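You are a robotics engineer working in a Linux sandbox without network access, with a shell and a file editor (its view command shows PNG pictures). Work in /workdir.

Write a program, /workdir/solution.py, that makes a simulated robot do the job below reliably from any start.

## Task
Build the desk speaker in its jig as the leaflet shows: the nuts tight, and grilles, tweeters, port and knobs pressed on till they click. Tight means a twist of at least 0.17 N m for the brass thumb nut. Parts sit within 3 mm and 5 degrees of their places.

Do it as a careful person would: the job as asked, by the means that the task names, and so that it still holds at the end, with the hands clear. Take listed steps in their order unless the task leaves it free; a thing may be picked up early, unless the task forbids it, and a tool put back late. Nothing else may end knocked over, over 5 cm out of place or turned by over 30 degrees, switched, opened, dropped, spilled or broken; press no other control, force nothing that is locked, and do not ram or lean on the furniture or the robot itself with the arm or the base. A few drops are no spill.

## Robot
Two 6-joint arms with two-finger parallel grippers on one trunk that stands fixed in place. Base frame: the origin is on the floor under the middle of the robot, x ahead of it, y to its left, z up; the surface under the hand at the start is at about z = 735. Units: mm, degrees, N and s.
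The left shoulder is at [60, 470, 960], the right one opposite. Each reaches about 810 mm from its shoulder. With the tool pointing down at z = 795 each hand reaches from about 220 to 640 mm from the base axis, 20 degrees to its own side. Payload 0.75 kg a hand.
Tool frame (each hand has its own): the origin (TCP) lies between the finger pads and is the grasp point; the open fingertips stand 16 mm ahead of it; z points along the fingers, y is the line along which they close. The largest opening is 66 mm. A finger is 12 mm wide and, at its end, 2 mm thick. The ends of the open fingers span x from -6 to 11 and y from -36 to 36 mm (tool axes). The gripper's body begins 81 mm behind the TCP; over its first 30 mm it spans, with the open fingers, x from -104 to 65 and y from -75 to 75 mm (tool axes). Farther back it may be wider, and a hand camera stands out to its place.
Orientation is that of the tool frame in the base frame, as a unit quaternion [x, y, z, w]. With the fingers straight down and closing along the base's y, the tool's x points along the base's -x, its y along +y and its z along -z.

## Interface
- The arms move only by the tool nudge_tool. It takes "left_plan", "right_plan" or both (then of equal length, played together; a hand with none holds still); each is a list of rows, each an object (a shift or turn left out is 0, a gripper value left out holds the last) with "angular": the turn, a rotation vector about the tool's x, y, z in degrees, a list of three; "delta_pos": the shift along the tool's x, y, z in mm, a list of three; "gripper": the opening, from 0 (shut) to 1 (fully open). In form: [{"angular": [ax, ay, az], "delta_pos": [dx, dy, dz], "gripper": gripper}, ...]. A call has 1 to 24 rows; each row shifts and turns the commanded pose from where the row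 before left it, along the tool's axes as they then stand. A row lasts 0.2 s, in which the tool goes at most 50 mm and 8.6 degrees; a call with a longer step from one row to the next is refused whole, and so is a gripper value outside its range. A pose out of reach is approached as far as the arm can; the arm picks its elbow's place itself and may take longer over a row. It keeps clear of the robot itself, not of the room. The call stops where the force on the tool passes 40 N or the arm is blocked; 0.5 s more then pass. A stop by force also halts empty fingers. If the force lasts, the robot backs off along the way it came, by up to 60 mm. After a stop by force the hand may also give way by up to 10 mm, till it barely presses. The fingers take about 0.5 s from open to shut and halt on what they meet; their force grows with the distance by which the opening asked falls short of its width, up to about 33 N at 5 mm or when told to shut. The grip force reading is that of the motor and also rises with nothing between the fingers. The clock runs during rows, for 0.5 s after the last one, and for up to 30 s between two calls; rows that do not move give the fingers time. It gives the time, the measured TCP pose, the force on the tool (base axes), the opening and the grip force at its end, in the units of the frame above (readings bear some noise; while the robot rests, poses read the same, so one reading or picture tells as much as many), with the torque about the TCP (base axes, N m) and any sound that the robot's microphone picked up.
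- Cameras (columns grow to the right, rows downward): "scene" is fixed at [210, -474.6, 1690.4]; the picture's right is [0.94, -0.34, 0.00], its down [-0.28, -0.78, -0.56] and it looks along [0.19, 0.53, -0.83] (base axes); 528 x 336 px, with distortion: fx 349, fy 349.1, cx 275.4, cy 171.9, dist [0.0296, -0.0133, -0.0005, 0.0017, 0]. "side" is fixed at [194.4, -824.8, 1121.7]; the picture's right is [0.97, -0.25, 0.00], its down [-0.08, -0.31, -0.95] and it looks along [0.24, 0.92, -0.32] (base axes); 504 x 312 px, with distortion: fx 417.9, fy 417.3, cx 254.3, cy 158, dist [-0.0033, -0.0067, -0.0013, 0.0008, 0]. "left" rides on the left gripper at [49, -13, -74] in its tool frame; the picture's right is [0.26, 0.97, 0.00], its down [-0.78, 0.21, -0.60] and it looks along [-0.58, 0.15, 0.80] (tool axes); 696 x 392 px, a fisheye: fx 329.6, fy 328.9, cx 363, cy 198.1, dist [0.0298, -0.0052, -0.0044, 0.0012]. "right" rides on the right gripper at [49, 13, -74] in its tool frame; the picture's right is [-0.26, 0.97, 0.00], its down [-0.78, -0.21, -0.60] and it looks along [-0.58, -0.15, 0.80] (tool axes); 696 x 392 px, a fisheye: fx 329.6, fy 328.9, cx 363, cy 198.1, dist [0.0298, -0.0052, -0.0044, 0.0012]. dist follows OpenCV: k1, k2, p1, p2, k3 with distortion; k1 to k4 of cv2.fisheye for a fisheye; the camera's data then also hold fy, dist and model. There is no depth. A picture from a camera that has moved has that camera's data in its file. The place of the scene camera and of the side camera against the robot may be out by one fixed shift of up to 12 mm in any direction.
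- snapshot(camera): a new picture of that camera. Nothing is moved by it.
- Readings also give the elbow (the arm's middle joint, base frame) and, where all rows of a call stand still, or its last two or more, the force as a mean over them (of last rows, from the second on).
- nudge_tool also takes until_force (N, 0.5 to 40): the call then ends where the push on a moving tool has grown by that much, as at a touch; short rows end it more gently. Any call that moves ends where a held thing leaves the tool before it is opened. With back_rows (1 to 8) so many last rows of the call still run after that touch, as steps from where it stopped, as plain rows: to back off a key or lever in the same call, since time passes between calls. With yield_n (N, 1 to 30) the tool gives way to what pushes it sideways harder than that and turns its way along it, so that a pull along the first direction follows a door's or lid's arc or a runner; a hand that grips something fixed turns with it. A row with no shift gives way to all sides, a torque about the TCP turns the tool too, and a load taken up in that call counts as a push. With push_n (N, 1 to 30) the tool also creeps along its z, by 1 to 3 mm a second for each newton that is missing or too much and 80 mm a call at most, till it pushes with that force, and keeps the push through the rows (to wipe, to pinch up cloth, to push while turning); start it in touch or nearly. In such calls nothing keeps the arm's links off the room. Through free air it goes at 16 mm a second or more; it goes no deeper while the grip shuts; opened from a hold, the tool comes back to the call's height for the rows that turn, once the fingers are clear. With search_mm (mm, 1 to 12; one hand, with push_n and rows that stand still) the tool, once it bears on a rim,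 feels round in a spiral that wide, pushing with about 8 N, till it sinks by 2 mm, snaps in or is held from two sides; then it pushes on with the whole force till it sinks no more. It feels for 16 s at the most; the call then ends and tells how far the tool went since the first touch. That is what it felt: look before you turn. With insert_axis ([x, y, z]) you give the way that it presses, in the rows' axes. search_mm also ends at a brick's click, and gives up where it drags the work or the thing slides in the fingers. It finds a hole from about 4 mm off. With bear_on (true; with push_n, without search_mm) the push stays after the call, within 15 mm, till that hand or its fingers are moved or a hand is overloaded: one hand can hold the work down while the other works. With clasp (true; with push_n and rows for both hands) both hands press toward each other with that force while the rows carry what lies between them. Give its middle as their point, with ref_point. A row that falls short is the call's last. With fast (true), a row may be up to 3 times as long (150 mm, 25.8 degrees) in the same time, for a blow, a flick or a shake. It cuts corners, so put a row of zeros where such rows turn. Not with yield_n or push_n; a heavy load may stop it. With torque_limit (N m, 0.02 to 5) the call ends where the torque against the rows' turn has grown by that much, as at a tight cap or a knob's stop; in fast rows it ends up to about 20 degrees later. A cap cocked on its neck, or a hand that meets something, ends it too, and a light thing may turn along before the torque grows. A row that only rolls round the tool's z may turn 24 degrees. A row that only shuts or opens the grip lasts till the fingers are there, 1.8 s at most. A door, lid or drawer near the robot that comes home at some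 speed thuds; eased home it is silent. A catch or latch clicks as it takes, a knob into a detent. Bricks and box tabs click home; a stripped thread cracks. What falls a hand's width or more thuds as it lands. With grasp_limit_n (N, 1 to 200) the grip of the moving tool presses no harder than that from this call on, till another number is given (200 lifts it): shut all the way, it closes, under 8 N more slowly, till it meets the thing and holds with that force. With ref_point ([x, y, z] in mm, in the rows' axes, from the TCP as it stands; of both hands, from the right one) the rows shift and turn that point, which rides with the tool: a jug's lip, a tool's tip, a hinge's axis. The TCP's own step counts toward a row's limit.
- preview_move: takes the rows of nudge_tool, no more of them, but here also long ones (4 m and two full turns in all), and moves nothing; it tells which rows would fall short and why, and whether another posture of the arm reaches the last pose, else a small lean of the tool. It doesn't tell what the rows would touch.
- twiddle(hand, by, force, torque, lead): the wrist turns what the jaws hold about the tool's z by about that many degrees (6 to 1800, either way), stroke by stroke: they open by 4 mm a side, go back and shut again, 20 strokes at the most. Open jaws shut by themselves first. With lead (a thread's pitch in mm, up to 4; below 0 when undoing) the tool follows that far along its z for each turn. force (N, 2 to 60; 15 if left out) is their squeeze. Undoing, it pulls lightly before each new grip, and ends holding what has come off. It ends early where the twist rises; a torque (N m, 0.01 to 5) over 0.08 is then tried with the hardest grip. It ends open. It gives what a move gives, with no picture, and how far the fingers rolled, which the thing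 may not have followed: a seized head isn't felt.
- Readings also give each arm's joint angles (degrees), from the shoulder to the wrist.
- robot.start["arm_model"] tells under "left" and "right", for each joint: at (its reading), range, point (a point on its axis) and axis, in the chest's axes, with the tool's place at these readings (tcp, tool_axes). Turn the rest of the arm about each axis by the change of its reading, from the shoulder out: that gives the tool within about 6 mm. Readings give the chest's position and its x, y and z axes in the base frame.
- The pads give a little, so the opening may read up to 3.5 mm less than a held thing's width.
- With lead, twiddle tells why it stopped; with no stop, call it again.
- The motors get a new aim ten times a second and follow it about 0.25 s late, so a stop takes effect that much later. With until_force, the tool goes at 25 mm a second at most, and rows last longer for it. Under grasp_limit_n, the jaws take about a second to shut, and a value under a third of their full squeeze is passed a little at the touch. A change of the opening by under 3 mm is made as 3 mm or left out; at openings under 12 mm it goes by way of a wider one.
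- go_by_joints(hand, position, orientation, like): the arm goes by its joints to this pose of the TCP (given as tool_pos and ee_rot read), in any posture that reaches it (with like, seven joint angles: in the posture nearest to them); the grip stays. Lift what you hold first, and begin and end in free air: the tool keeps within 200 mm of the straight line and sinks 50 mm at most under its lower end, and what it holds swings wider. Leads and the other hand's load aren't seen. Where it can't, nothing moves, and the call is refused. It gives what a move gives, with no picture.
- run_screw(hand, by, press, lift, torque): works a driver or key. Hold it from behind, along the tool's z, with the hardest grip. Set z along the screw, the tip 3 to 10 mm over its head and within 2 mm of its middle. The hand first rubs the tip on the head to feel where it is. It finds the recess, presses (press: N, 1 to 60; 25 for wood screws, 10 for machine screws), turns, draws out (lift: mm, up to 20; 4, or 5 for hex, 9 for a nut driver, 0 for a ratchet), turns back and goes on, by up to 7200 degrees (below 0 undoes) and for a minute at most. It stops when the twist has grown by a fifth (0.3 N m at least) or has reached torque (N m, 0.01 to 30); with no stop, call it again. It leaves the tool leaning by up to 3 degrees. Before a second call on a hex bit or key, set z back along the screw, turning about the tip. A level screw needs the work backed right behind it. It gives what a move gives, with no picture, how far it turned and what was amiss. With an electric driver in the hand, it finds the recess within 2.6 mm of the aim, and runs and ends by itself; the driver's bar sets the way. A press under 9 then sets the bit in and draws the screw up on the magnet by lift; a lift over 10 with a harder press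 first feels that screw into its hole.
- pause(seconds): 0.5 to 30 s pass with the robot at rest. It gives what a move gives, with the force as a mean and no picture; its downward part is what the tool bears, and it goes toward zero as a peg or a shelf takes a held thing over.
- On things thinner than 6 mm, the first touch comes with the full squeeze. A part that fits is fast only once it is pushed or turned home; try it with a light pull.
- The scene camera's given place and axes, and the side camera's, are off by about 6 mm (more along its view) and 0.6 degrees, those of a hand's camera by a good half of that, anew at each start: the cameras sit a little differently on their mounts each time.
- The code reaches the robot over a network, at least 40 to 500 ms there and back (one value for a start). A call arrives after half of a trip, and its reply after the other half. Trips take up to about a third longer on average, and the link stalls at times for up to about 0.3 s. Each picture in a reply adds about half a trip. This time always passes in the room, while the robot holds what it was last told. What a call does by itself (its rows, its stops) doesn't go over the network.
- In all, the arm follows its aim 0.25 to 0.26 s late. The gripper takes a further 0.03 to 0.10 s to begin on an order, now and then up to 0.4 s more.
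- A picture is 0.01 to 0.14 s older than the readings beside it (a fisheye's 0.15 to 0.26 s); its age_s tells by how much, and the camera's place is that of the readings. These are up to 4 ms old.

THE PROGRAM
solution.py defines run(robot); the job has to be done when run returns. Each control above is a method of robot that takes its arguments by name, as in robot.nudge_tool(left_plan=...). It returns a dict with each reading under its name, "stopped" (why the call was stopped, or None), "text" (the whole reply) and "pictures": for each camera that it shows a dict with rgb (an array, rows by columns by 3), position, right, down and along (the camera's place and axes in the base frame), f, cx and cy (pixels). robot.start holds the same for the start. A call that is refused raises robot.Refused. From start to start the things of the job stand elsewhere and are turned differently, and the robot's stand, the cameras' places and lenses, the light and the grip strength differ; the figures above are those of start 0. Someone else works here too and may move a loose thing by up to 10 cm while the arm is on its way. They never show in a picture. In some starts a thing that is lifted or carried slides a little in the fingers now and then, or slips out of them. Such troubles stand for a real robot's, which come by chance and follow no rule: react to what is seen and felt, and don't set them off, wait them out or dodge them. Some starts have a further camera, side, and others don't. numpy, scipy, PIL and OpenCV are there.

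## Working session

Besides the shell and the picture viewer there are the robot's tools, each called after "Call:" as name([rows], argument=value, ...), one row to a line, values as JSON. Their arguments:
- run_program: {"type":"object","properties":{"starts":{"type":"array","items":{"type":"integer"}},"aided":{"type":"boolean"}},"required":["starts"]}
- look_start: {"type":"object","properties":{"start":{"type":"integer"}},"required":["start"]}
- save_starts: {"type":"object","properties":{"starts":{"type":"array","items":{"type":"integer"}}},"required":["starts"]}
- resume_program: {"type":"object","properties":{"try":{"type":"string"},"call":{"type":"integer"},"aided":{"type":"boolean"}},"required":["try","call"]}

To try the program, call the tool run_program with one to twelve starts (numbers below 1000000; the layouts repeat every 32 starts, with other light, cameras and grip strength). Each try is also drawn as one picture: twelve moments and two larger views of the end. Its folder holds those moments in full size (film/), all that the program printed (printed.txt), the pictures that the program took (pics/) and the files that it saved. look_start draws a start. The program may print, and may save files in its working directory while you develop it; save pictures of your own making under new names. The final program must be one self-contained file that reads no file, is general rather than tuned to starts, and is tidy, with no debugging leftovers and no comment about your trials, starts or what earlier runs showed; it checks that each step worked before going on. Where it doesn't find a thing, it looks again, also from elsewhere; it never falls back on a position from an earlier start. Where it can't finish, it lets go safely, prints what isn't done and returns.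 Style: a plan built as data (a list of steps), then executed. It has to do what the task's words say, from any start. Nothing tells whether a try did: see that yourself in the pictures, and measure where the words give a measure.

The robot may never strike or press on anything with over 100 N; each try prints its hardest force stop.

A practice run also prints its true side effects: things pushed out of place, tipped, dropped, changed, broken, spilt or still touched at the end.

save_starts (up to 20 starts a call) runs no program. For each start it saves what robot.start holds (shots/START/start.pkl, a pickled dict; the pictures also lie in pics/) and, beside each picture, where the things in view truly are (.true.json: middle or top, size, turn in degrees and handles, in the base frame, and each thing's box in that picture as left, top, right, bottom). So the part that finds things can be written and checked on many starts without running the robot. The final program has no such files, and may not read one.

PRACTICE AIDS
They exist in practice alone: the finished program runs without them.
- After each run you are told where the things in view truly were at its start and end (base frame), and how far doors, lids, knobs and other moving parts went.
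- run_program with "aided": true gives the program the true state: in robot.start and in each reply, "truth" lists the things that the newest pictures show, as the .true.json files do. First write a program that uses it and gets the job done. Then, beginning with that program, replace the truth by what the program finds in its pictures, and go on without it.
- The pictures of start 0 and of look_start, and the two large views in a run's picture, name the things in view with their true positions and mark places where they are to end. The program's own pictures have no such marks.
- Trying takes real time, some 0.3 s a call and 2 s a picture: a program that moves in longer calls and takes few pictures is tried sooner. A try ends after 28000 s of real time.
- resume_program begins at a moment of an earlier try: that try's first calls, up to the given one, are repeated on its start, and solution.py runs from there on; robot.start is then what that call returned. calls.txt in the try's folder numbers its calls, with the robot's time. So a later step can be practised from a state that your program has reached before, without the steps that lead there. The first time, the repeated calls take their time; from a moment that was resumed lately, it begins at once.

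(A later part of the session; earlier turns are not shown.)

```bash
cd /workdir; for s in 4 7 17 23 26; do echo == $s; grep -E "^[0-9]+ [0-9]+s (LEG|LOST|TROUBLE|FAILED|SWEEP|DROP|RESULT)" runs/019_start$s/trace.txt | cut -c1-170; done
```

```text
== 4
18 29s DROP nut 2.08 right 0 70 [310.5 -20.0 810.0]
28 77s FAILED nut the right arm was stopped on its way
30 81s DROP knob 2.32 right -10 55 [360.5 -20.0 810.0]
54 128s LEG knob 6.09 tip_down left 44 0 [305.0 -10.5 737.1] 19.72 [345.5 -40.0 742.7] 180.00
57 138s TROUBLE knob the left arm was stopped on its way
65 155s LEG knob 18.32 tip_down left -30 0 [305.9 -11.1 736.5] 19.36 [280.7 -148.4 742.4] -120.00
92 209s RESULT knob [283.6 -150.3 737.8]
92 209s DROP port 1.88 right 0 70 [335.5 -40.0 810.0]
241 594s FAILED port no port is to be seen
241 594s DROP driver 2.31 right -10 55 [360.5 -40.0 810.0]
380 988s FAILED driver no driver is to be seen
380 988s DROP tweeter 2.08 right 0 70 [310.5 -20.0 810.0]
== 7
18 34s DROP driver 1.85 right 0 70 [371.8 20.0 810.0]
183 534s FAILED driver no driver is to be seen
183 534s DROP tweeter 2.13 right 0 70 [321.8 20.0 810.0]
189 549s FAILED tweeter it is not where it was
189 549s DROP grille 1.85 right 0 70 [371.8 20.0 810.0]
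350 942s FAILED grille no grille is to be seen
350 942s DROP port 2.14 right -10 55 [371.8 20.0 810.0]
== 17
18 31s DROP driver 1.79 right 0 70 [419.1 20.0 810.0]
37 101s LEG driver 2.86 tip_down right 24 0 [426.3 10.9 736.4] -0.34 [351.2 -200.0 741.5] -0.00
60 150s RESULT driver [371.1 -197.5 735.1]
60 150s DROP grille 1.99 right -10 55 [419.1 20.0 810.0]
79 188s LEG grille 5.71 tip_down left 44 0 [430.0 12.5 739.8] 15.00 [347.6 146.1 763.7] -120.00
101 232s RESULT grille [340.1 100.5 731.4]
101 232s DROP knob 1.78 right 0 70 [419.1 20.0 810.0]
247 552s FAILED knob no knob is to be seen
247 552s DROP tweeter 1.78 right 0 70 [419.1 20.0 810.0]
267 597s LEG tweeter 5.54 tip_down left 44 0 [350.7 9.59 737.6] 0.00 [333.8 194.1 750.3] 30.00
289 641s LEG tweeter 3.82 tip_down left 24 0 [345.9 205.7 733.5] 35.37 [350.6 191.3 740.3] -120.00
312 690s RESULT tweeter [342.7 182.7 728.1]
312 690s DROP port 1.79 right 0 70 [419.1 20.0 810.0]
== 23
18 32s DROP nut 2.10 left -10 55 [315.8 -60.0 810.0]
199 505s FAILED nut no nut is to be seen
199 505s DROP grille 2.19 right 0 70 [290.8 -40.0 810.0]
205 518s FAILED grille it is not where it was
205 518s DROP tweeter 1.99 right 0 70 [315.8 -60.0 810.0]
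223 557s LEG tweeter 6.12 tip_down right 44 0 [271.8 -65.4 736.9] 120.00 [321.8 -150.3 750.3] 120.00
245 599s LEG tweeter 3.70 tip_down right 24 0 [313.2 -133.6 735.4] 121.80 [265.8 -173.0 740.3] 90.00
267 641s RESULT tweeter [266.7 -157.1 735.8]
267 641s DROP knob 2.39 right -10 55 [315.8 -20.0 810.0]
290 689s LEG knob 6.37 tip_down right 44 0 [241.8 -10.8 736.7] 120.00 [309.2 -136.2 745.0] -30.00
313 736s LEG knob 6.07 tip_down right 44 0 [319.9 -139.2 736.4] 147.50 [320.8 -148.7 742.7] 120.00
334 777s RESULT knob [317.3 -138.5 737.8]
334 777s DROP port 2.31 right -10 55 [315.8 -20.0 810.0]
== 26
18 33s DROP driver 1.68 right 0 70 [389.7 60.0 810.0]
62 184s RESULT driver [434.7 58.8 734.6]
62 184s DROP grille 1.72 right 0 70 [339.7 60.0 810.0]
82 233s RESULT grille [306.5 58.8 730.3]
82 233s DROP tweeter 1.83 right 0 70 [364.7 60.0 810.0]
109 302s RESULT tweeter [392.9 51.1 737.9]
109 302s DROP nut 1.85 left 0 70 [339.7 -60.0 810.0]
167 451s TROUBLE nut the nut is out of reach
195 527s RESULT nut [360.7 -62.9 736.7]
195 527s DROP knob 1.87 right -10 55 [364.7 80.0 810.0]
230 606s LEG knob 28.89 tip_down left -38 0 [319.2 286.1 736.7] -44.79 [398.3 125.0 742.7] 30.00
253 653s RESULT knob [390.8 119.8 737.0]
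253 653s DROP port 2.36 right 8 70 [339.7 -120.0 810.0]
276 707s LEG port 17.30 tip_down right 0 0 [357.8 -103.2 735.1] -47.85 [339.7 -130.5 746.3] 90.00
299 757s LEG port 11.85 tip_down right 12 0 [320.5 -136.5 733.3] 75.11 [339.7 -133.0 749.2] 90.00
320 800s RESULT port [341.1 -122.1 734.0]
```

```bash
cd /workdir; for s in 2 13 16 20 28 9 19; do echo == $s; grep -E "^[0-9]+ [0-9]+s (LEG|LOST|TROUBLE|FAILED|SWEEP|DROP|RESULT)" runs/019_start$s/trace.txt | cut -c1-150; done
```

```text
== 2
18 32s SWEEP 1 180.00 [118.0 -50.5] 186.00 [('nut', [646.0, 258.0])]
18 32s LEG amplifier 15.05 sweep left 40 0 [367.0 29.9 735.0] -107.33 [646.1 31.2 735.0] 1.80
61 152s LEG baffle 3.40 lay_in left 8 0 [458.7 409.1 755.0] -89.98 [528.1 81.7 804.0] -89.99
85 196s LEG nut 3.64 screw_on left 0 240 [416.7 159.1 735.0] 0.00 [478.1 201.7 813.0] 90.01
171 381s LEG nut 6.80 screw_on left 16 150 [651.3 258.7 735.0] -60.00 [578.1 201.8 813.0] 45.01
235 554s LEG nut 6.74 screw_on right 16 120 [466.4 -173.0 735.0] -30.00 [478.1 -38.3 813.0] 105.01
320 754s LEG nut 13.79 screw_on right 32 75 [394.3 -264.4 735.0] 120.00 [578.1 -38.2 813.0] 75.01
== 13
18 32s SWEEP 1 180.00 [114.2 -127.8] 282.00 [('knob', [629.0, 318.0])]
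18 32s LEG amplifier 22.10 sweep left 34 0 [386.7 195.6 735.0] -113.96 [640.7 -2.94 735.0] -45.73
50 123s TROUBLE amplifier it does not get down behind the cabinet
50 123s LEG amplifier 24.30 sweep left 34 0 [387.4 194.5 735.1] -98.94 [640.7 -2.94 735.0] -30.07
94 208s LEG baffle 2.77 lay_in left 8 0 [460.4 451.6 755.0] -90.49 [527.5 125.7 804.0] -90.45
120 256s LEG nut 3.31 screw_on left 0 240 [369.3 24.1 735.0] -60.00 [478.4 246.1 813.0] 89.55
190 411s LEG nut 3.27 screw_on left 0 225 [313.6 9.49 735.0] -60.00 [578.4 245.3 813.0] 89.55
285 604s LEG nut 10.17 screw_on right 28 90 [356.3 -184.0 735.0] -45.00 [476.5 6.11 813.0] 89.55
368 824s LEG nut 15.72 screw_on right 40 60 [556.0 -402.8 735.0] 75.00 [576.5 5.32 813.0] 74.55
== 16
18 33s LEG baffle 13.67 lay_in left 36 0 [412.1 255.6 755.0] -90.40 [479.4 -72.8 804.0] -90.41
46 116s LEG nut 6.81 screw_on left 24 180 [352.4 -126.7 735.0] -60.00 [430.3 47.6 813.0] 44.59
111 293s LEG nut 14.70 set_down right 0 0 [493.4 -270.8 735.0] 75.00 [289.4 -80.0 735.0] 60.00
129 331s LEG nut 9.40 screw_on left 24 90 [289.9 -78.2 735.0] 0.00 [530.3 46.8 813.0] -0.41
231 584s LEG nut 3.26 screw_on right 0 225 [512.2 -422.1 735.0] 0.00 [428.5 -192.4 813.0] 149.59
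299 741s LEG nut 3.86 screw_on right 0 240 [448.1 -384.6 735.0] 15.00 [528.5 -193.1 813.0] 149.59
== 20
18 35s SWEEP 1 180.00 [114.2 -128.5] 267.00 [('nut', [592.0, 263.0])]
18 35s LEG amplifier 22.21 sweep left 34 0 [333.9 128.5 735.0] 48.75 [596.3 -44.8 735.0] -60.14
65 172s LEG baffle 3.12 lay_in left 8 0 [406.9 409.7 755.0] -89.39 [480.9 82.5 804.0] -89.47
92 226s LEG nut 4.45 screw_on left 0 225 [595.7 258.9 735.0] -60.00 [429.8 202.1 813.0] 75.53
159 390s LEG nut 4.45 screw_on left 8 240 [378.5 18.4 735.0] -0.00 [529.8 203.0 813.0] 90.53
230 565s LEG nut 3.65 screw_on right 0 225 [345.8 -160.4 735.0] 45.00 [432.0 -37.9 813.0] 165.53
318 773s LEG nut 9.40 screw_on right 28 90 [612.6 -150.4 735.0] -15.00 [532.0 -37.0 813.0] 90.53
== 28
18 31s SWEEP -1 180.00 [126.4 -99.2] 54.00 [('nut', [648.0, -156.0])]
18 31s LEG amplifier 17.77 set_down left 0 0 [390.9 64.5 735.0] -27.81 [354.4 120.0 735.0] -90.00
36 98s LEG amplifier 11.99 sweep right 32 0 [355.5 119.1 735.0] 90.00 [646.6 -61.3 735.0] -0.80
45 120s LOST amplifier the fingers did not get hold of it
52 140s LEG amplifier 13.52 sweep right 32 0 [375.9 60.6 734.9] 77.71 [646.6 -61.3 735.0] -0.80
93 230s LEG baffle 4.65 lay_in left 24 0 [446.8 362.7 755.0] -89.55 [519.4 36.7 804.0] -89.48
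122 282s LEG nut 3.57 screw_on left 0 225 [327.7 24.4 735.0] -120.00 [468.3 156.3 813.0] 75.52
192 439s LEG nut 7.59 screw_on left 16 120 [312.1 198.0 735.0] 60.00 [568.3 157.2 813.0] 30.52
338 709s LEG nut 3.31 screw_on right 0 240 [487.6 -264.5 735.0] 30.00 [470.5 -83.7 813.0] 165.52
402 857s LEG nut 9.26 screw_on right 24 75 [648.4 -157.1 735.0] 30.00 [570.4 -82.8 813.0] 75.52
412 876s LOST nut it slipped out of the fingers
419 888s LEG nut 9.30 screw_on right 24 75 [646.9 -158.2 734.5] 15.00 [570.4 -82.8 813.0] 75.52
== 9
18 36s LEG amplifier 11.23 lay_in left 32 0 [597.1 72.6 735.0] -12.02 [514.6 78.2 743.1] -0.23
22 76s LOST amplifier it is not where it was
28 94s LEG amplifier 15.92 lay_in left 32 0 [599.0 71.5 733.8] -12.18 [514.6 78.2 743.1] -0.23
31 106s LOST amplifier it is not where it was
37 122s LEG amplifier 16.53 lay_in left -30 0 [598.6 71.6 733.9] 168.00 [514.6 78.2 743.1] 179.77
59 172s LEG baffle 3.06 lay_in left 8 0 [414.9 406.7 755.0] -90.17 [483.6 78.4 804.0] -90.23
82 220s LEG driver 5.00 set_down right 0 0 [473.0 -225.9 735.0] 30.00 [318.6 -20.0 735.0] 60.00
99 257s LEG driver 0.00 lay_in left 0 0 [319.4 -20.2 735.0] -60.00 [465.9 156.4 792.0] -30.23
123 305s LEG driver 2.08 lay_in right 16 0 [545.5 -335.7 735.0] 75.00 [465.3 0.43 792.0] 44.77
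145 350s LEG grille 5.50 set_down right 0 0 [443.8 -115.6 735.0] 75.00 [318.6 -20.0 735.0] 60.00
161 383s LEG grille 0.42 click_in left 0 0 [320.3 -18.2 735.0] -60.00 [465.9 156.4 813.0] -30.23
192 446s LEG grille 3.66 click_in right 16 0 [384.7 -393.0 735.0] 135.00 [465.3 0.43 813.0] 44.77
214 494s LEG port 3.57 click_in right 28 0 [604.2 -140.6 735.0] 60.00 [457.6 78.5 777.6] 59.77
248 560s LEG tweeter 0.00 click_in left 0 0 [286.3 83.9 735.0] -60.00 [521.9 156.2 802.5] -30.23
272 610s LEG tweeter 3.07 click_in left 24 0 [370.9 -88.9 735.0] -30.00 [521.3 0.20 802.5] -30.23
294 652s LEG knob 6.65 set_down right 0 0 [429.4 -324.0 735.0] 15.00 [343.6 0.00 735.0] 60.00
311 688s LEG knob 1.13 click_in left 8 0 [344.7 1.22 735.0] -60.00 [522.7 94.2 814.0] -45.23
335 736s LEG knob 6.77 click_in right 40 0 [362.7 -301.0 735.0] -45.00 [522.5 62.2 814.0] 29.77
== 19
18 35s SWEEP 1 180.00 [114.2 -85.4] 222.00 [('nut', [635.0, 257.0])]
18 35s LEG amplifier 23.65 sweep left 42 0 [389.3 157.3 735.0] 73.69 [645.1 -5.75 735.0] -60.95
27 87s LOST amplifier the fingers did not get hold of it
40 125s LEG amplifier 24.30 sweep left 42 0 [358.5 236.2 735.3] 88.64 [645.1 -5.75 735.0] -60.95
87 239s LEG amplifier 8.47 set_down left 0 0 [360.6 232.9 735.6] -31.64 [365.7 20.0 735.0] -90.00
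105 281s LEG amplifier 2.89 lay_in left 20 0 [367.1 18.7 735.0] -90.00 [561.7 79.4 743.1] 0.17
127 325s LEG baffle 3.63 lay_in left 16 0 [460.8 406.9 755.0] -89.89 [530.7 79.3 804.0] -89.83
153 378s LEG driver 1.60 lay_in left 16 0 [354.5 -93.5 735.0] -60.00 [512.5 157.3 792.0] -29.83
178 424s LEG driver 3.06 lay_in right 24 0 [471.9 -133.5 735.0] 90.00 [512.9 1.29 792.0] 45.17
199 466s LEG grille 5.42 set_down right 0 0 [544.4 -253.1 735.0] 30.00 [340.7 -0.00 735.0] 60.00
215 499s LEG grille 0.41 click_in left 0 0 [341.5 1.00 735.0] -60.00 [512.5 157.3 813.0] -29.83
236 542s LEG grille 3.22 click_in right 24 0 [660.4 -394.1 735.0] -45.00 [512.9 1.29 813.0] 30.17
262 595s LEG port 5.15 click_in right 40 0 [629.2 -152.5 735.0] -15.00 [504.7 79.3 777.6] 30.17
289 644s LEG tweeter 5.83 set_down right 0 0 [449.9 -274.4 735.0] 30.00 [340.7 -0.00 735.0] 60.00
307 679s LEG tweeter 0.83 click_in left 8 0 [341.5 1.31 735.0] -60.00 [568.5 157.5 802.5] -14.83
336 739s LEG tweeter 6.36 click_in right 32 0 [344.2 -266.5 735.0] -45.00 [568.9 1.45 802.5] 30.17
367 800s LEG knob 7.29 set_down right 0 0 [464.8 -363.9 735.0] 15.00 [365.7 -60.0 735.0] 60.00
385 835s LEG knob 2.00 click_in left 16 0 [366.5 -59.5 735.0] -60.00 [569.6 95.5 814.0] -29.83
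407 880s LEG knob 9.25 set_down right 0 0 [390.7 -384.2 735.0] 15.00 [415.7 -60.0 735.0] 15.00
425 916s LEG knob 3.13 click_in left 24 0 [416.8 -58.8 735.0] -30.00 [569.7 63.5 814.0] -59.83
533 1160s TROUBLE knob it does not go in
533 1160s LEG knob 4.35 click_in left 24 0 [418.2 -56.6 733.9] -29.97 [569.7 63.5 814.0] -14.83
```

```bash
cd /workdir/tmp; cat ../src/j_move.py; cat tt.py; cat ov.py
```

```text
# ---------------------------------------------------------------------------------------------
# Getting about, and looking
# ---------------------------------------------------------------------------------------------

LOOK_BACK = 58.0
# How a part may sit otherwise in the grip, as it was taken and after a slide: twists in tool axes if crisp, else in its own.
CRISP_LEEWAYS = [1.2, 0.5, 1.2, 0.8, 1.0, 0.8], [4.0, 0.8, 5.0, 2.0, 9.0, 2.0]
ROUND_LEEWAYS = [1.2, 0.5, 1.2, 0.1, 0.1, 0.1], [4.0, 0.8, 5.0, 0.1, 0.1, 0.1]
VAGUE_LEEWAYS = [3.0, 0.5, 0.6, 0.4, 1.0, 0.4], [4.0, 0.6, 2.5, 0.4, 9.0, 0.4]
SHIFTS = [(0, 0, 0, 0, 0, 0), (0, 0, 4, 0, 0, 0), (4, 0, 0, 0, 0, 0), (-4, 0, 0, 0, 0, 0)]
PIVOTS = [(0, 0, 0, 0, 7, 0), (0, 0, 0, 0, -7, 0)]
SWING_LEEWAY = [0.6, 0.4, 0.6, 0.4, 8.0, 0.4]
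ROUND_PIVOTS, PIVOT_LEEWAY = [(0, 0, 0, 0, angle, 0) for angle in (-24, -16, -8, 8, 16, 24)], [2, 0.6, 2.5, 0.1, 9, 0.1]
# How a part may sit otherwise in its seat, as twists in the base's axes.
SEAT_LEEWAYS = {DIVIDER: [1, 0.5, 6, 0.4, 3, 0.4], PAD: [3, 3, 0.7, 0.3, 0.3, 3]}


def covariance(T, leeway):
    """A leeway that is given in a pose's axes, as a covariance in the base's."""
    axes = np.kron(np.eye(2), T[:3, :3])
    return axes @ np.diag(np.square(leeway)) @ axes.T


def station(side, x, y, z, yaw=0.0, pitch=0.0):
    """A pose of the left hand, or its mirror image for the right one."""
    return pose((x, MIRROR[side] * y, z), pointing(MIRROR[side] * yaw, pitch))


def parking(side):
    return station(side, 330, 430, 1000)


def vantage(side, point, height, turn, farthest):
    """A pose from which a hand's camera looks down on a point, clear of the robot's body and of the stands."""
    bearing = np.degrees(np.arctan2(*(point[:2] - SHOULDER[side][:2])[::-1])) + turn
    x, y = point[:2] - 0.15 * height * rot_z(bearing)[:2, 0]
    return pose((np.clip(x, TRUNK_FRONT + 100, farthest), y, point[2] + height), pointing(bearing, -5))


def overlook(part, hold):
    """A pose behind the grasp from which the whole of the part shows between the open fingers, a divider's face too."""
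    kind = part.kind
    along = apply(inv(hold.G), kind.shape.rigid_edges[:, :3])[:, 0]
    back = np.clip(max(along.mean() + 10, along.max() - 22), 0, 55)
    aside = -40 * MIRROR[hold.side] * (kind is DIVIDER)
    return part.T @ hold.G @ pose((back, aside, hold.grip.point[2] - kind.height - LOOK_BACK))


class Scout:
    """Moves the hands over the bench and keeps track of where things are."""

    def __init__(self, robot):
        self.arms = Arms(robot)
        self.calibration = self.arms.calibration
        self.bench = Bench(self.calibration)
        self.hold = None

    def travel(self, side, goal, part=None, opening=None, rest=3):
        """Takes a hand, with the part that it may hold, over everything on the way to a pose."""
        arms, relief = self.arms, self.bench.relief(part)
        other = SIDES[1 - SIDES.index(side)]
        if distance(arms.tool(other), parking(other)) > 40 and distance(goal, parking(side)) > 1:
            self.travel(other, parking(other), rest=0)
        points = hand_points(side, round(max(opening or 0, arms.width(side))))
        droop = np.zeros(len(points))
        if part:
            load = apply(inv(self.hold.G), part.kind.shape.rigid_edges[:, :3])
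            points, droop = np.vstack([points, load]), np.r_[droop, 4 + 0.12 * np.linalg.norm(load - PINCH, axis=1)]
        start = arms.tool(side)
        samples = [arms.path(side, start, goal)(s) for s in np.linspace(0, 1, 30)]
        wanting = [relief.depths(apply(T, points) - droop[:, None] * UP)[-1] + 14 for T in samples]
        level = max([T[2, 3] + more for T, more in zip(samples, wanting) if more > 0], default=0)
        if level > start[2, 3] + 2:
            arms.rise(side, level - start[2, 3], 20)
        arms.anchor(side)
        start, above = arms.tool(side), lifted(goal, max(0, level - goal[2, 3]))
        path, last = arms.path(side, start, above), level < goal[2, 3] + 2
        allowed = [relief.overreach(apply(T, points)) for T in (start, above)]

        def clear_of_stands(s):
            excess = relief.overreach(apply(path(s), points)) - np.interp(s, (0, 1), allowed)
            return shifted(path(s), np.array([-max(excess, 0), 0, 0]))

        if not (arms.follow(side, clear_of_stands, TRAVEL, opening, rest * last)
                and (last or arms.go(side, goal, 20, rest=rest))):
            raise Trouble(f"the {side} arm was stopped on its way")

    def close_in(self, side, goal, opening):
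        """Takes an empty hand a short way to a pose: straight where nothing is in between."""
        arms, relief = self.arms, self.bench.relief()
        path, points = arms.path(side, arms.tool(side), goal), hand_points(side, opening)
        depths = [relief.depths(apply(path(s), points))[1] for s in np.linspace(0, 1, 12)]
        if max(depths) > max(0, depths[-1]):
            arms.go(side, lifted(goal, (arms.tool(side) - goal)[2, 3]), GENTLE, opening=opening)
        arms.go(side, goal, GENTLE, opening=opening, rest=3)

    def look_over(self, part, hold):
        """A picture from behind a grasp."""
        T = overlook(part, hold)
        depth = self.bench.relief().depths(apply(T, hand_points(hold.side, FULL_OPENING)))[2]
        self.travel(hold.side, lifted(T, max(0, depth + 4)), opening=FULL_OPENING)
        return self.arms.look(hold.side)

    def look_along(self, side):
        """A picture along the cabinet from one of its ends, in which the table behind it shows too."""
        x, y = self.bench.cabinet[:2, 3] * (1, MIRROR[side])
        self.travel(side, station(side, x + 30, y + 215, 985, -80), opening=FULL_OPENING)
        return self.arms.look(side)

    def survey(self):
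        """Finds the cameras' mounts, the cabinet and the kit's parts."""
        arms, bench, pictures = self.arms, self.bench, {side: [] for side in SIDES}
        for side in SIDES:
            arms.anchor(side)
        for left, right, wanted in ((290, 290, True), (480, 100, True), (290, 290, False), (100, 480, True)):
            arms.go_both({"left": station("left", 350, left, 1035, 0, -14),
                          "right": station("right", 350, right, 1035, 0, -14)}, rest=3)
            for side in SIDES * wanted:
                pictures[side].append(arms.snapshot(side))
        for side in SIDES:
            self.calibration.mount[side] = find_mount([arms.robot.start["pictures"][side], *pictures[side]], arms.given[side])
        views = [arms.look(side, picture) for side in SIDES for picture in pictures[side]]
        if not bench.find_cabinet(views):
            raise Trouble("the cabinet is not in sight")
        views += [self.look_along(side) for side in SIDES]
        bench.calibrate(views)
        bench.find_parts(views)
        trace("calibration", self.calibration.x)
        trace("lacking", [kind.name for kind in bench.lacking()])

    def glance(self, kind, point, height, turn, reach):
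        """Looks down on a point. Gives the part of a kind that shows within a reach of it, or None."""
        side, relief = min(SIDES, key=lambda side: np.linalg.norm(point - SHOULDER[side])), self.bench.relief()
        T = vantage(side, point, height, turn * MIRROR[side], relief.stands - 105)
        self.arms.rise(side, max(0, TABLE + 130 - self.arms.tool(side)[2, 3]), 20)
        self.travel(side, lifted(T, max(0, relief.top_under(T[:3, 3]) + 35 - T[2, 3])), opening=FULL_OPENING)
        view = self.arms.look(side)
        part = self.bench.find_stray(view, kind, point, reach)
        trace("look for", kind.name, point, part and (part.kind.tilt, part.T[:3, 3], yaw_of(part.T)))
        trace_fit("stray", view, [(part.kind.shape, part.T)] if part else [])
        return part

    def look_for(self, kind, near=None):
        """Looks for a part of a kind about a place, then all over the bench, and then again from other sides."""
        grid = [self.bench.cabinet[:3, 3] + (x, y, 0) for x in (-170, -40, 90) for y in range(-440, 441, 220)]
        if near is not None:
            grid.sort(key=lambda point: np.linalg.norm(point - near))
            grid[:0] = [np.array([near[0] + x, near[1], TABLE]) for x in (0, 70, -70)]
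        for count, point in enumerate(grid * 2):
            turn = 35 * ((count + count // len(grid)) % 3 - 1)
            part = self.glance(kind, point, 170, turn, 170)
            if part := part and self.glance(kind, part.T[:3, 3], 100 + part.kind.radius, turn / 2, 30 + part.kind.radius):
                self.bench.parts.append(part)
                return part
        raise Trouble(f"no {kind.name} is to be seen")

    def sight(self, view, part, radius, leeway):
        """Finds a standing part near where it was. Tells whether the picture shows it there."""
        kind, others, T = part.kind, self.bench.things(part) + self.bench.fixtures, part.T
        leeway = [leeway, leeway, 2.5, 0.5, 0.5, 0.01 if kind.round else leeway]
        fit = view.search(kind.shape, T, leeway, apply(T, kind.middle), radius, others)
        score = quality(view, kind, fit, others) if fit.count else 0.0
        trace("sight", kind.name, fit.share, fit.count, score, twist_between(T, fit.T, T[:3, 3]))
        trace_fit("sight", view, [(kind.shape, fit.T)], others)
        if score < 0.38:
            return False
        ray = apply(fit.T, kind.level * UP) - view.eye
        higher = (fit.T - T)[2, 3]
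        part.T = shifted(fit.T, ray / ray[2] * (0.6 * kind.crisp * np.clip(higher, -4, 4) - higher))
        return True

    def see_held(self, view, part):
        """Finds how the part sits in the fingers."""
        hold, kind = self.hold, part.kind
        shape = pad_shape(self.arms.width(hold.side) + 0.75) if kind is PAD else kind.shape
        T, pads = view.tool @ inv(hold.G), apply(view.tool, PINCH)
        axes = np.kron(np.eye(2), view.tool[:3, :3])
        leeways = ROUND_LEEWAYS if kind.round else CRISP_LEEWAYS if kind.crisp else VAGUE_LEEWAYS
        tight, loose = (covariance(view.tool if kind.crisp else T, leeway) for leeway in leeways)

        def best_from(twists, leeway):
            return max((view.fit(shape, twisted(T, axes @ twist, pads), leeway, pads, (), (12, 8, 5, 3, 2), T)
                        for twist in twists), key=lambda fit: fit.share)

        best = max(Fit(T, share=0.3), view.fit(shape, T, tight, pads, (), (8, 5, 3, 2)), key=lambda fit: fit.share)
        slid = best_from(SHIFTS + PIVOTS * (not kind.round), loose)
        trace("held", kind.name, best.share, best.count, axes.T @ twist_between(T, best.T, pads),
              slid.share, axes.T @ twist_between(T, slid.T, pads))
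        best = slid if slid.share > best.share + 0.12 else best
        if kind.round:
            pivoted = best_from(ROUND_PIVOTS, covariance(view.tool, PIVOT_LEEWAY))
            at_rim = np.radians(angle_between(T, pivoted.T)) * kind.size[0] / 2
            if pivoted.share > max(best.share, slid.share) + 0.06 and at_rim > 1.5:
                best = pivoted
                trace("pivoted", best.share, axes.T @ twist_between(T, best.T, pads))
        trace_fit("held", view, [(shape, best.T)])
        hold.G, part.T = inv(best.T) @ view.tool, best.T

    def see_swing(self, view, part, cabinet):
        """Finds how far a part that is part way into the cabinet has swung about the fingers' pads."""
        shape, others = part.kind.shape, [(self.bench.host, cabinet)]
        T, pads = view.tool @ inv(self.hold.G), apply(view.tool, PINCH)
        leeway = covariance(view.tool, SWING_LEEWAY)
        best = max((view.fit(shape, turned(T, rot(angle * view.tool[:3, 1]), pads), leeway, pads, others, (8, 5, 3, 2), T)
                    for angle in range(-12, 13, 3)), key=lambda fit: fit.share)
        trace("swing", best.share, best.count, twist_between(T, best.T, pads))
        trace_fit("swing", view, [(shape, best.T)], others)
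        self.hold.G, part.T = inv(best.T) @ view.tool, best.T

    def see_host(self, view, *without):
        """Finds the cabinet in a picture. Gives the fit, or None."""
        shape, T, others = self.bench.host, self.bench.cabinet, self.bench.others(*without)
        fit = view.search(shape, T, [3, 3, 2.5, 0.7, 0.7, 1.0], apply(view.tool, TIP), 20, others)
        trace("host", fit.share, fit.count, twist_between(T, fit.T, apply(view.tool, TIP)))
        trace_fit("host", view, [(shape, fit.T)] + [
            pair for pair in others if np.linalg.norm(pair[1][:3, 3] - apply(view.tool, TIP)) < 90], others)
        return fit if fit.share > 0.35 and fit.count > 20 else None

    def see_seated(self, view, part, seat):
        """Finds a part about a pose in the cabinet's axes. Gives that pose and the part's as they show, or None."""
        kind, believed = part.kind, self.bench.cabinet
        host = kind is not BAFFLE and self.see_host(view, part)
        cabinet = host.T if host else believed
        others = [(shape, cabinet @ inv(believed) @ T) for shape, T in self.bench.things(part)]
        T = cabinet @ seat
        middle = apply(T, kind.middle)
        leeway = np.array(SEAT_LEEWAYS.get(kind, [3, 3, 4, 3, 3, 0.01 if kind.round else 3]))
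        fit = view.fit(kind.shape, T, leeway, middle, others, (8, 5, 3, 2))
        if kind is DIVIDER:
            wedged = [view.fit(kind.shape, twisted(T, np.array([0, 0, height, 0, tilt, 0]), middle), leeway,
                               middle + height * UP, others, (12, 8, 5, 3, 2))
                      for height in range(6, 55, 6) for tilt in (0, -5, 5)]
            best = max((fit, *wedged), key=lambda fit: fit.share * fit.count * ((fit.T - T)[2, 3] > -4))
            fit = best if best.share > fit.share + 0.08 or (fit.T - T)[2, 3] < -4 else fit
        elif fit.share < 0.6:
            wider = view.search(kind.shape, T, leeway * (2, 2, 1, 1, 1, 2), middle, 30, others)
            fit = wider if wider.share > fit.share + 0.1 else fit
        score = quality(view, kind, fit, others) if fit.count else 0.0
        trace("seated", kind.name, fit.share, fit.count, score, twist_between(T, fit.T, middle))
        trace_fit("seated", view, [(kind.shape, fit.T)], others)
        if score < 0.2:
            return None
        part.T = believed @ inv(cabinet) @ fit.T
        return T, fit.T

"""tt.py run from to name... : truth of the things that move, per call, with the arm's force"""
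import pickle,sys,numpy as np
r,a,b=sys.argv[1],int(sys.argv[2]),int(sys.argv[3]); names=sys.argv[4:]
L=pickle.load(open(f'/workdir/runs/{r}/log.pkl','rb')); n=0; last=set()
for e in L:
    if 'name' not in e: continue
    n+=1
    if 'reply' not in e or n>b: continue
    R=e['reply']; now={(t['name'].split()[-1],*map(int,t['centre']),int(t['yaw']),t['tilt']) for t in R.get('truth',[]) if not names or any(x in t['name'] for x in names)}
    if n>=a:
        s=[s for s in('left','right') if s+'_plan' in e['kw']]
        arm=' '.join('%s p%s F%s w%.1f'%(x[0],np.round(R[x+'_tool_pos']).astype(int).tolist(),np.round(R[x+'_force']).astype(int).tolist(),R[x+'_width']) for x in s).replace(', ',' ')
        if now-last or '-a' in names: print(n,arm or e['name'],' '.join(str(x).replace("'",'').replace(', ',' ') for x in sorted(now-last)))
    last=now or last
import sys,cv2,numpy as np
# ov.py run cols name... (overlay jpgs; optional crop via env C=x0,y0,x1,y1 ; scale S)
import os
run=sys.argv[1]; cols=int(sys.argv[2]); ims=[]
S=float(os.environ.get('S',0.6)); C=os.environ.get('C')
import glob
for n in sys.argv[3:]:
    r=run
    if '/' in n: r,n=n.split('/'); r=run.split('_')[0]+'_start'+r
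    num,_,tag=n.partition('_')
    f=sorted(glob.glob(f'/workdir/runs/{r}/o{int(num):04d}_{tag}*.jpg'))[-1]
    im=cv2.imread(f)
    if C: x0,y0,x1,y1=map(int,C.split(',')); im=im[y0:y1,x0:x1]
    im=cv2.resize(im,None,fx=S,fy=S,interpolation=cv2.INTER_AREA)
    cv2.putText(im,r[-2:].strip('t')+' '+os.path.basename(f)[1:-4],(4,16),0,.5,(0,255,255),1,cv2.LINE_AA); ims.append(im)
while len(ims)%cols: ims.append(ims[0]*0)
cv2.imwrite('/workdir/tmp/a.png',np.vstack([np.hstack(ims[i:i+cols]) for i in range(0,len(ims),cols)]))
```

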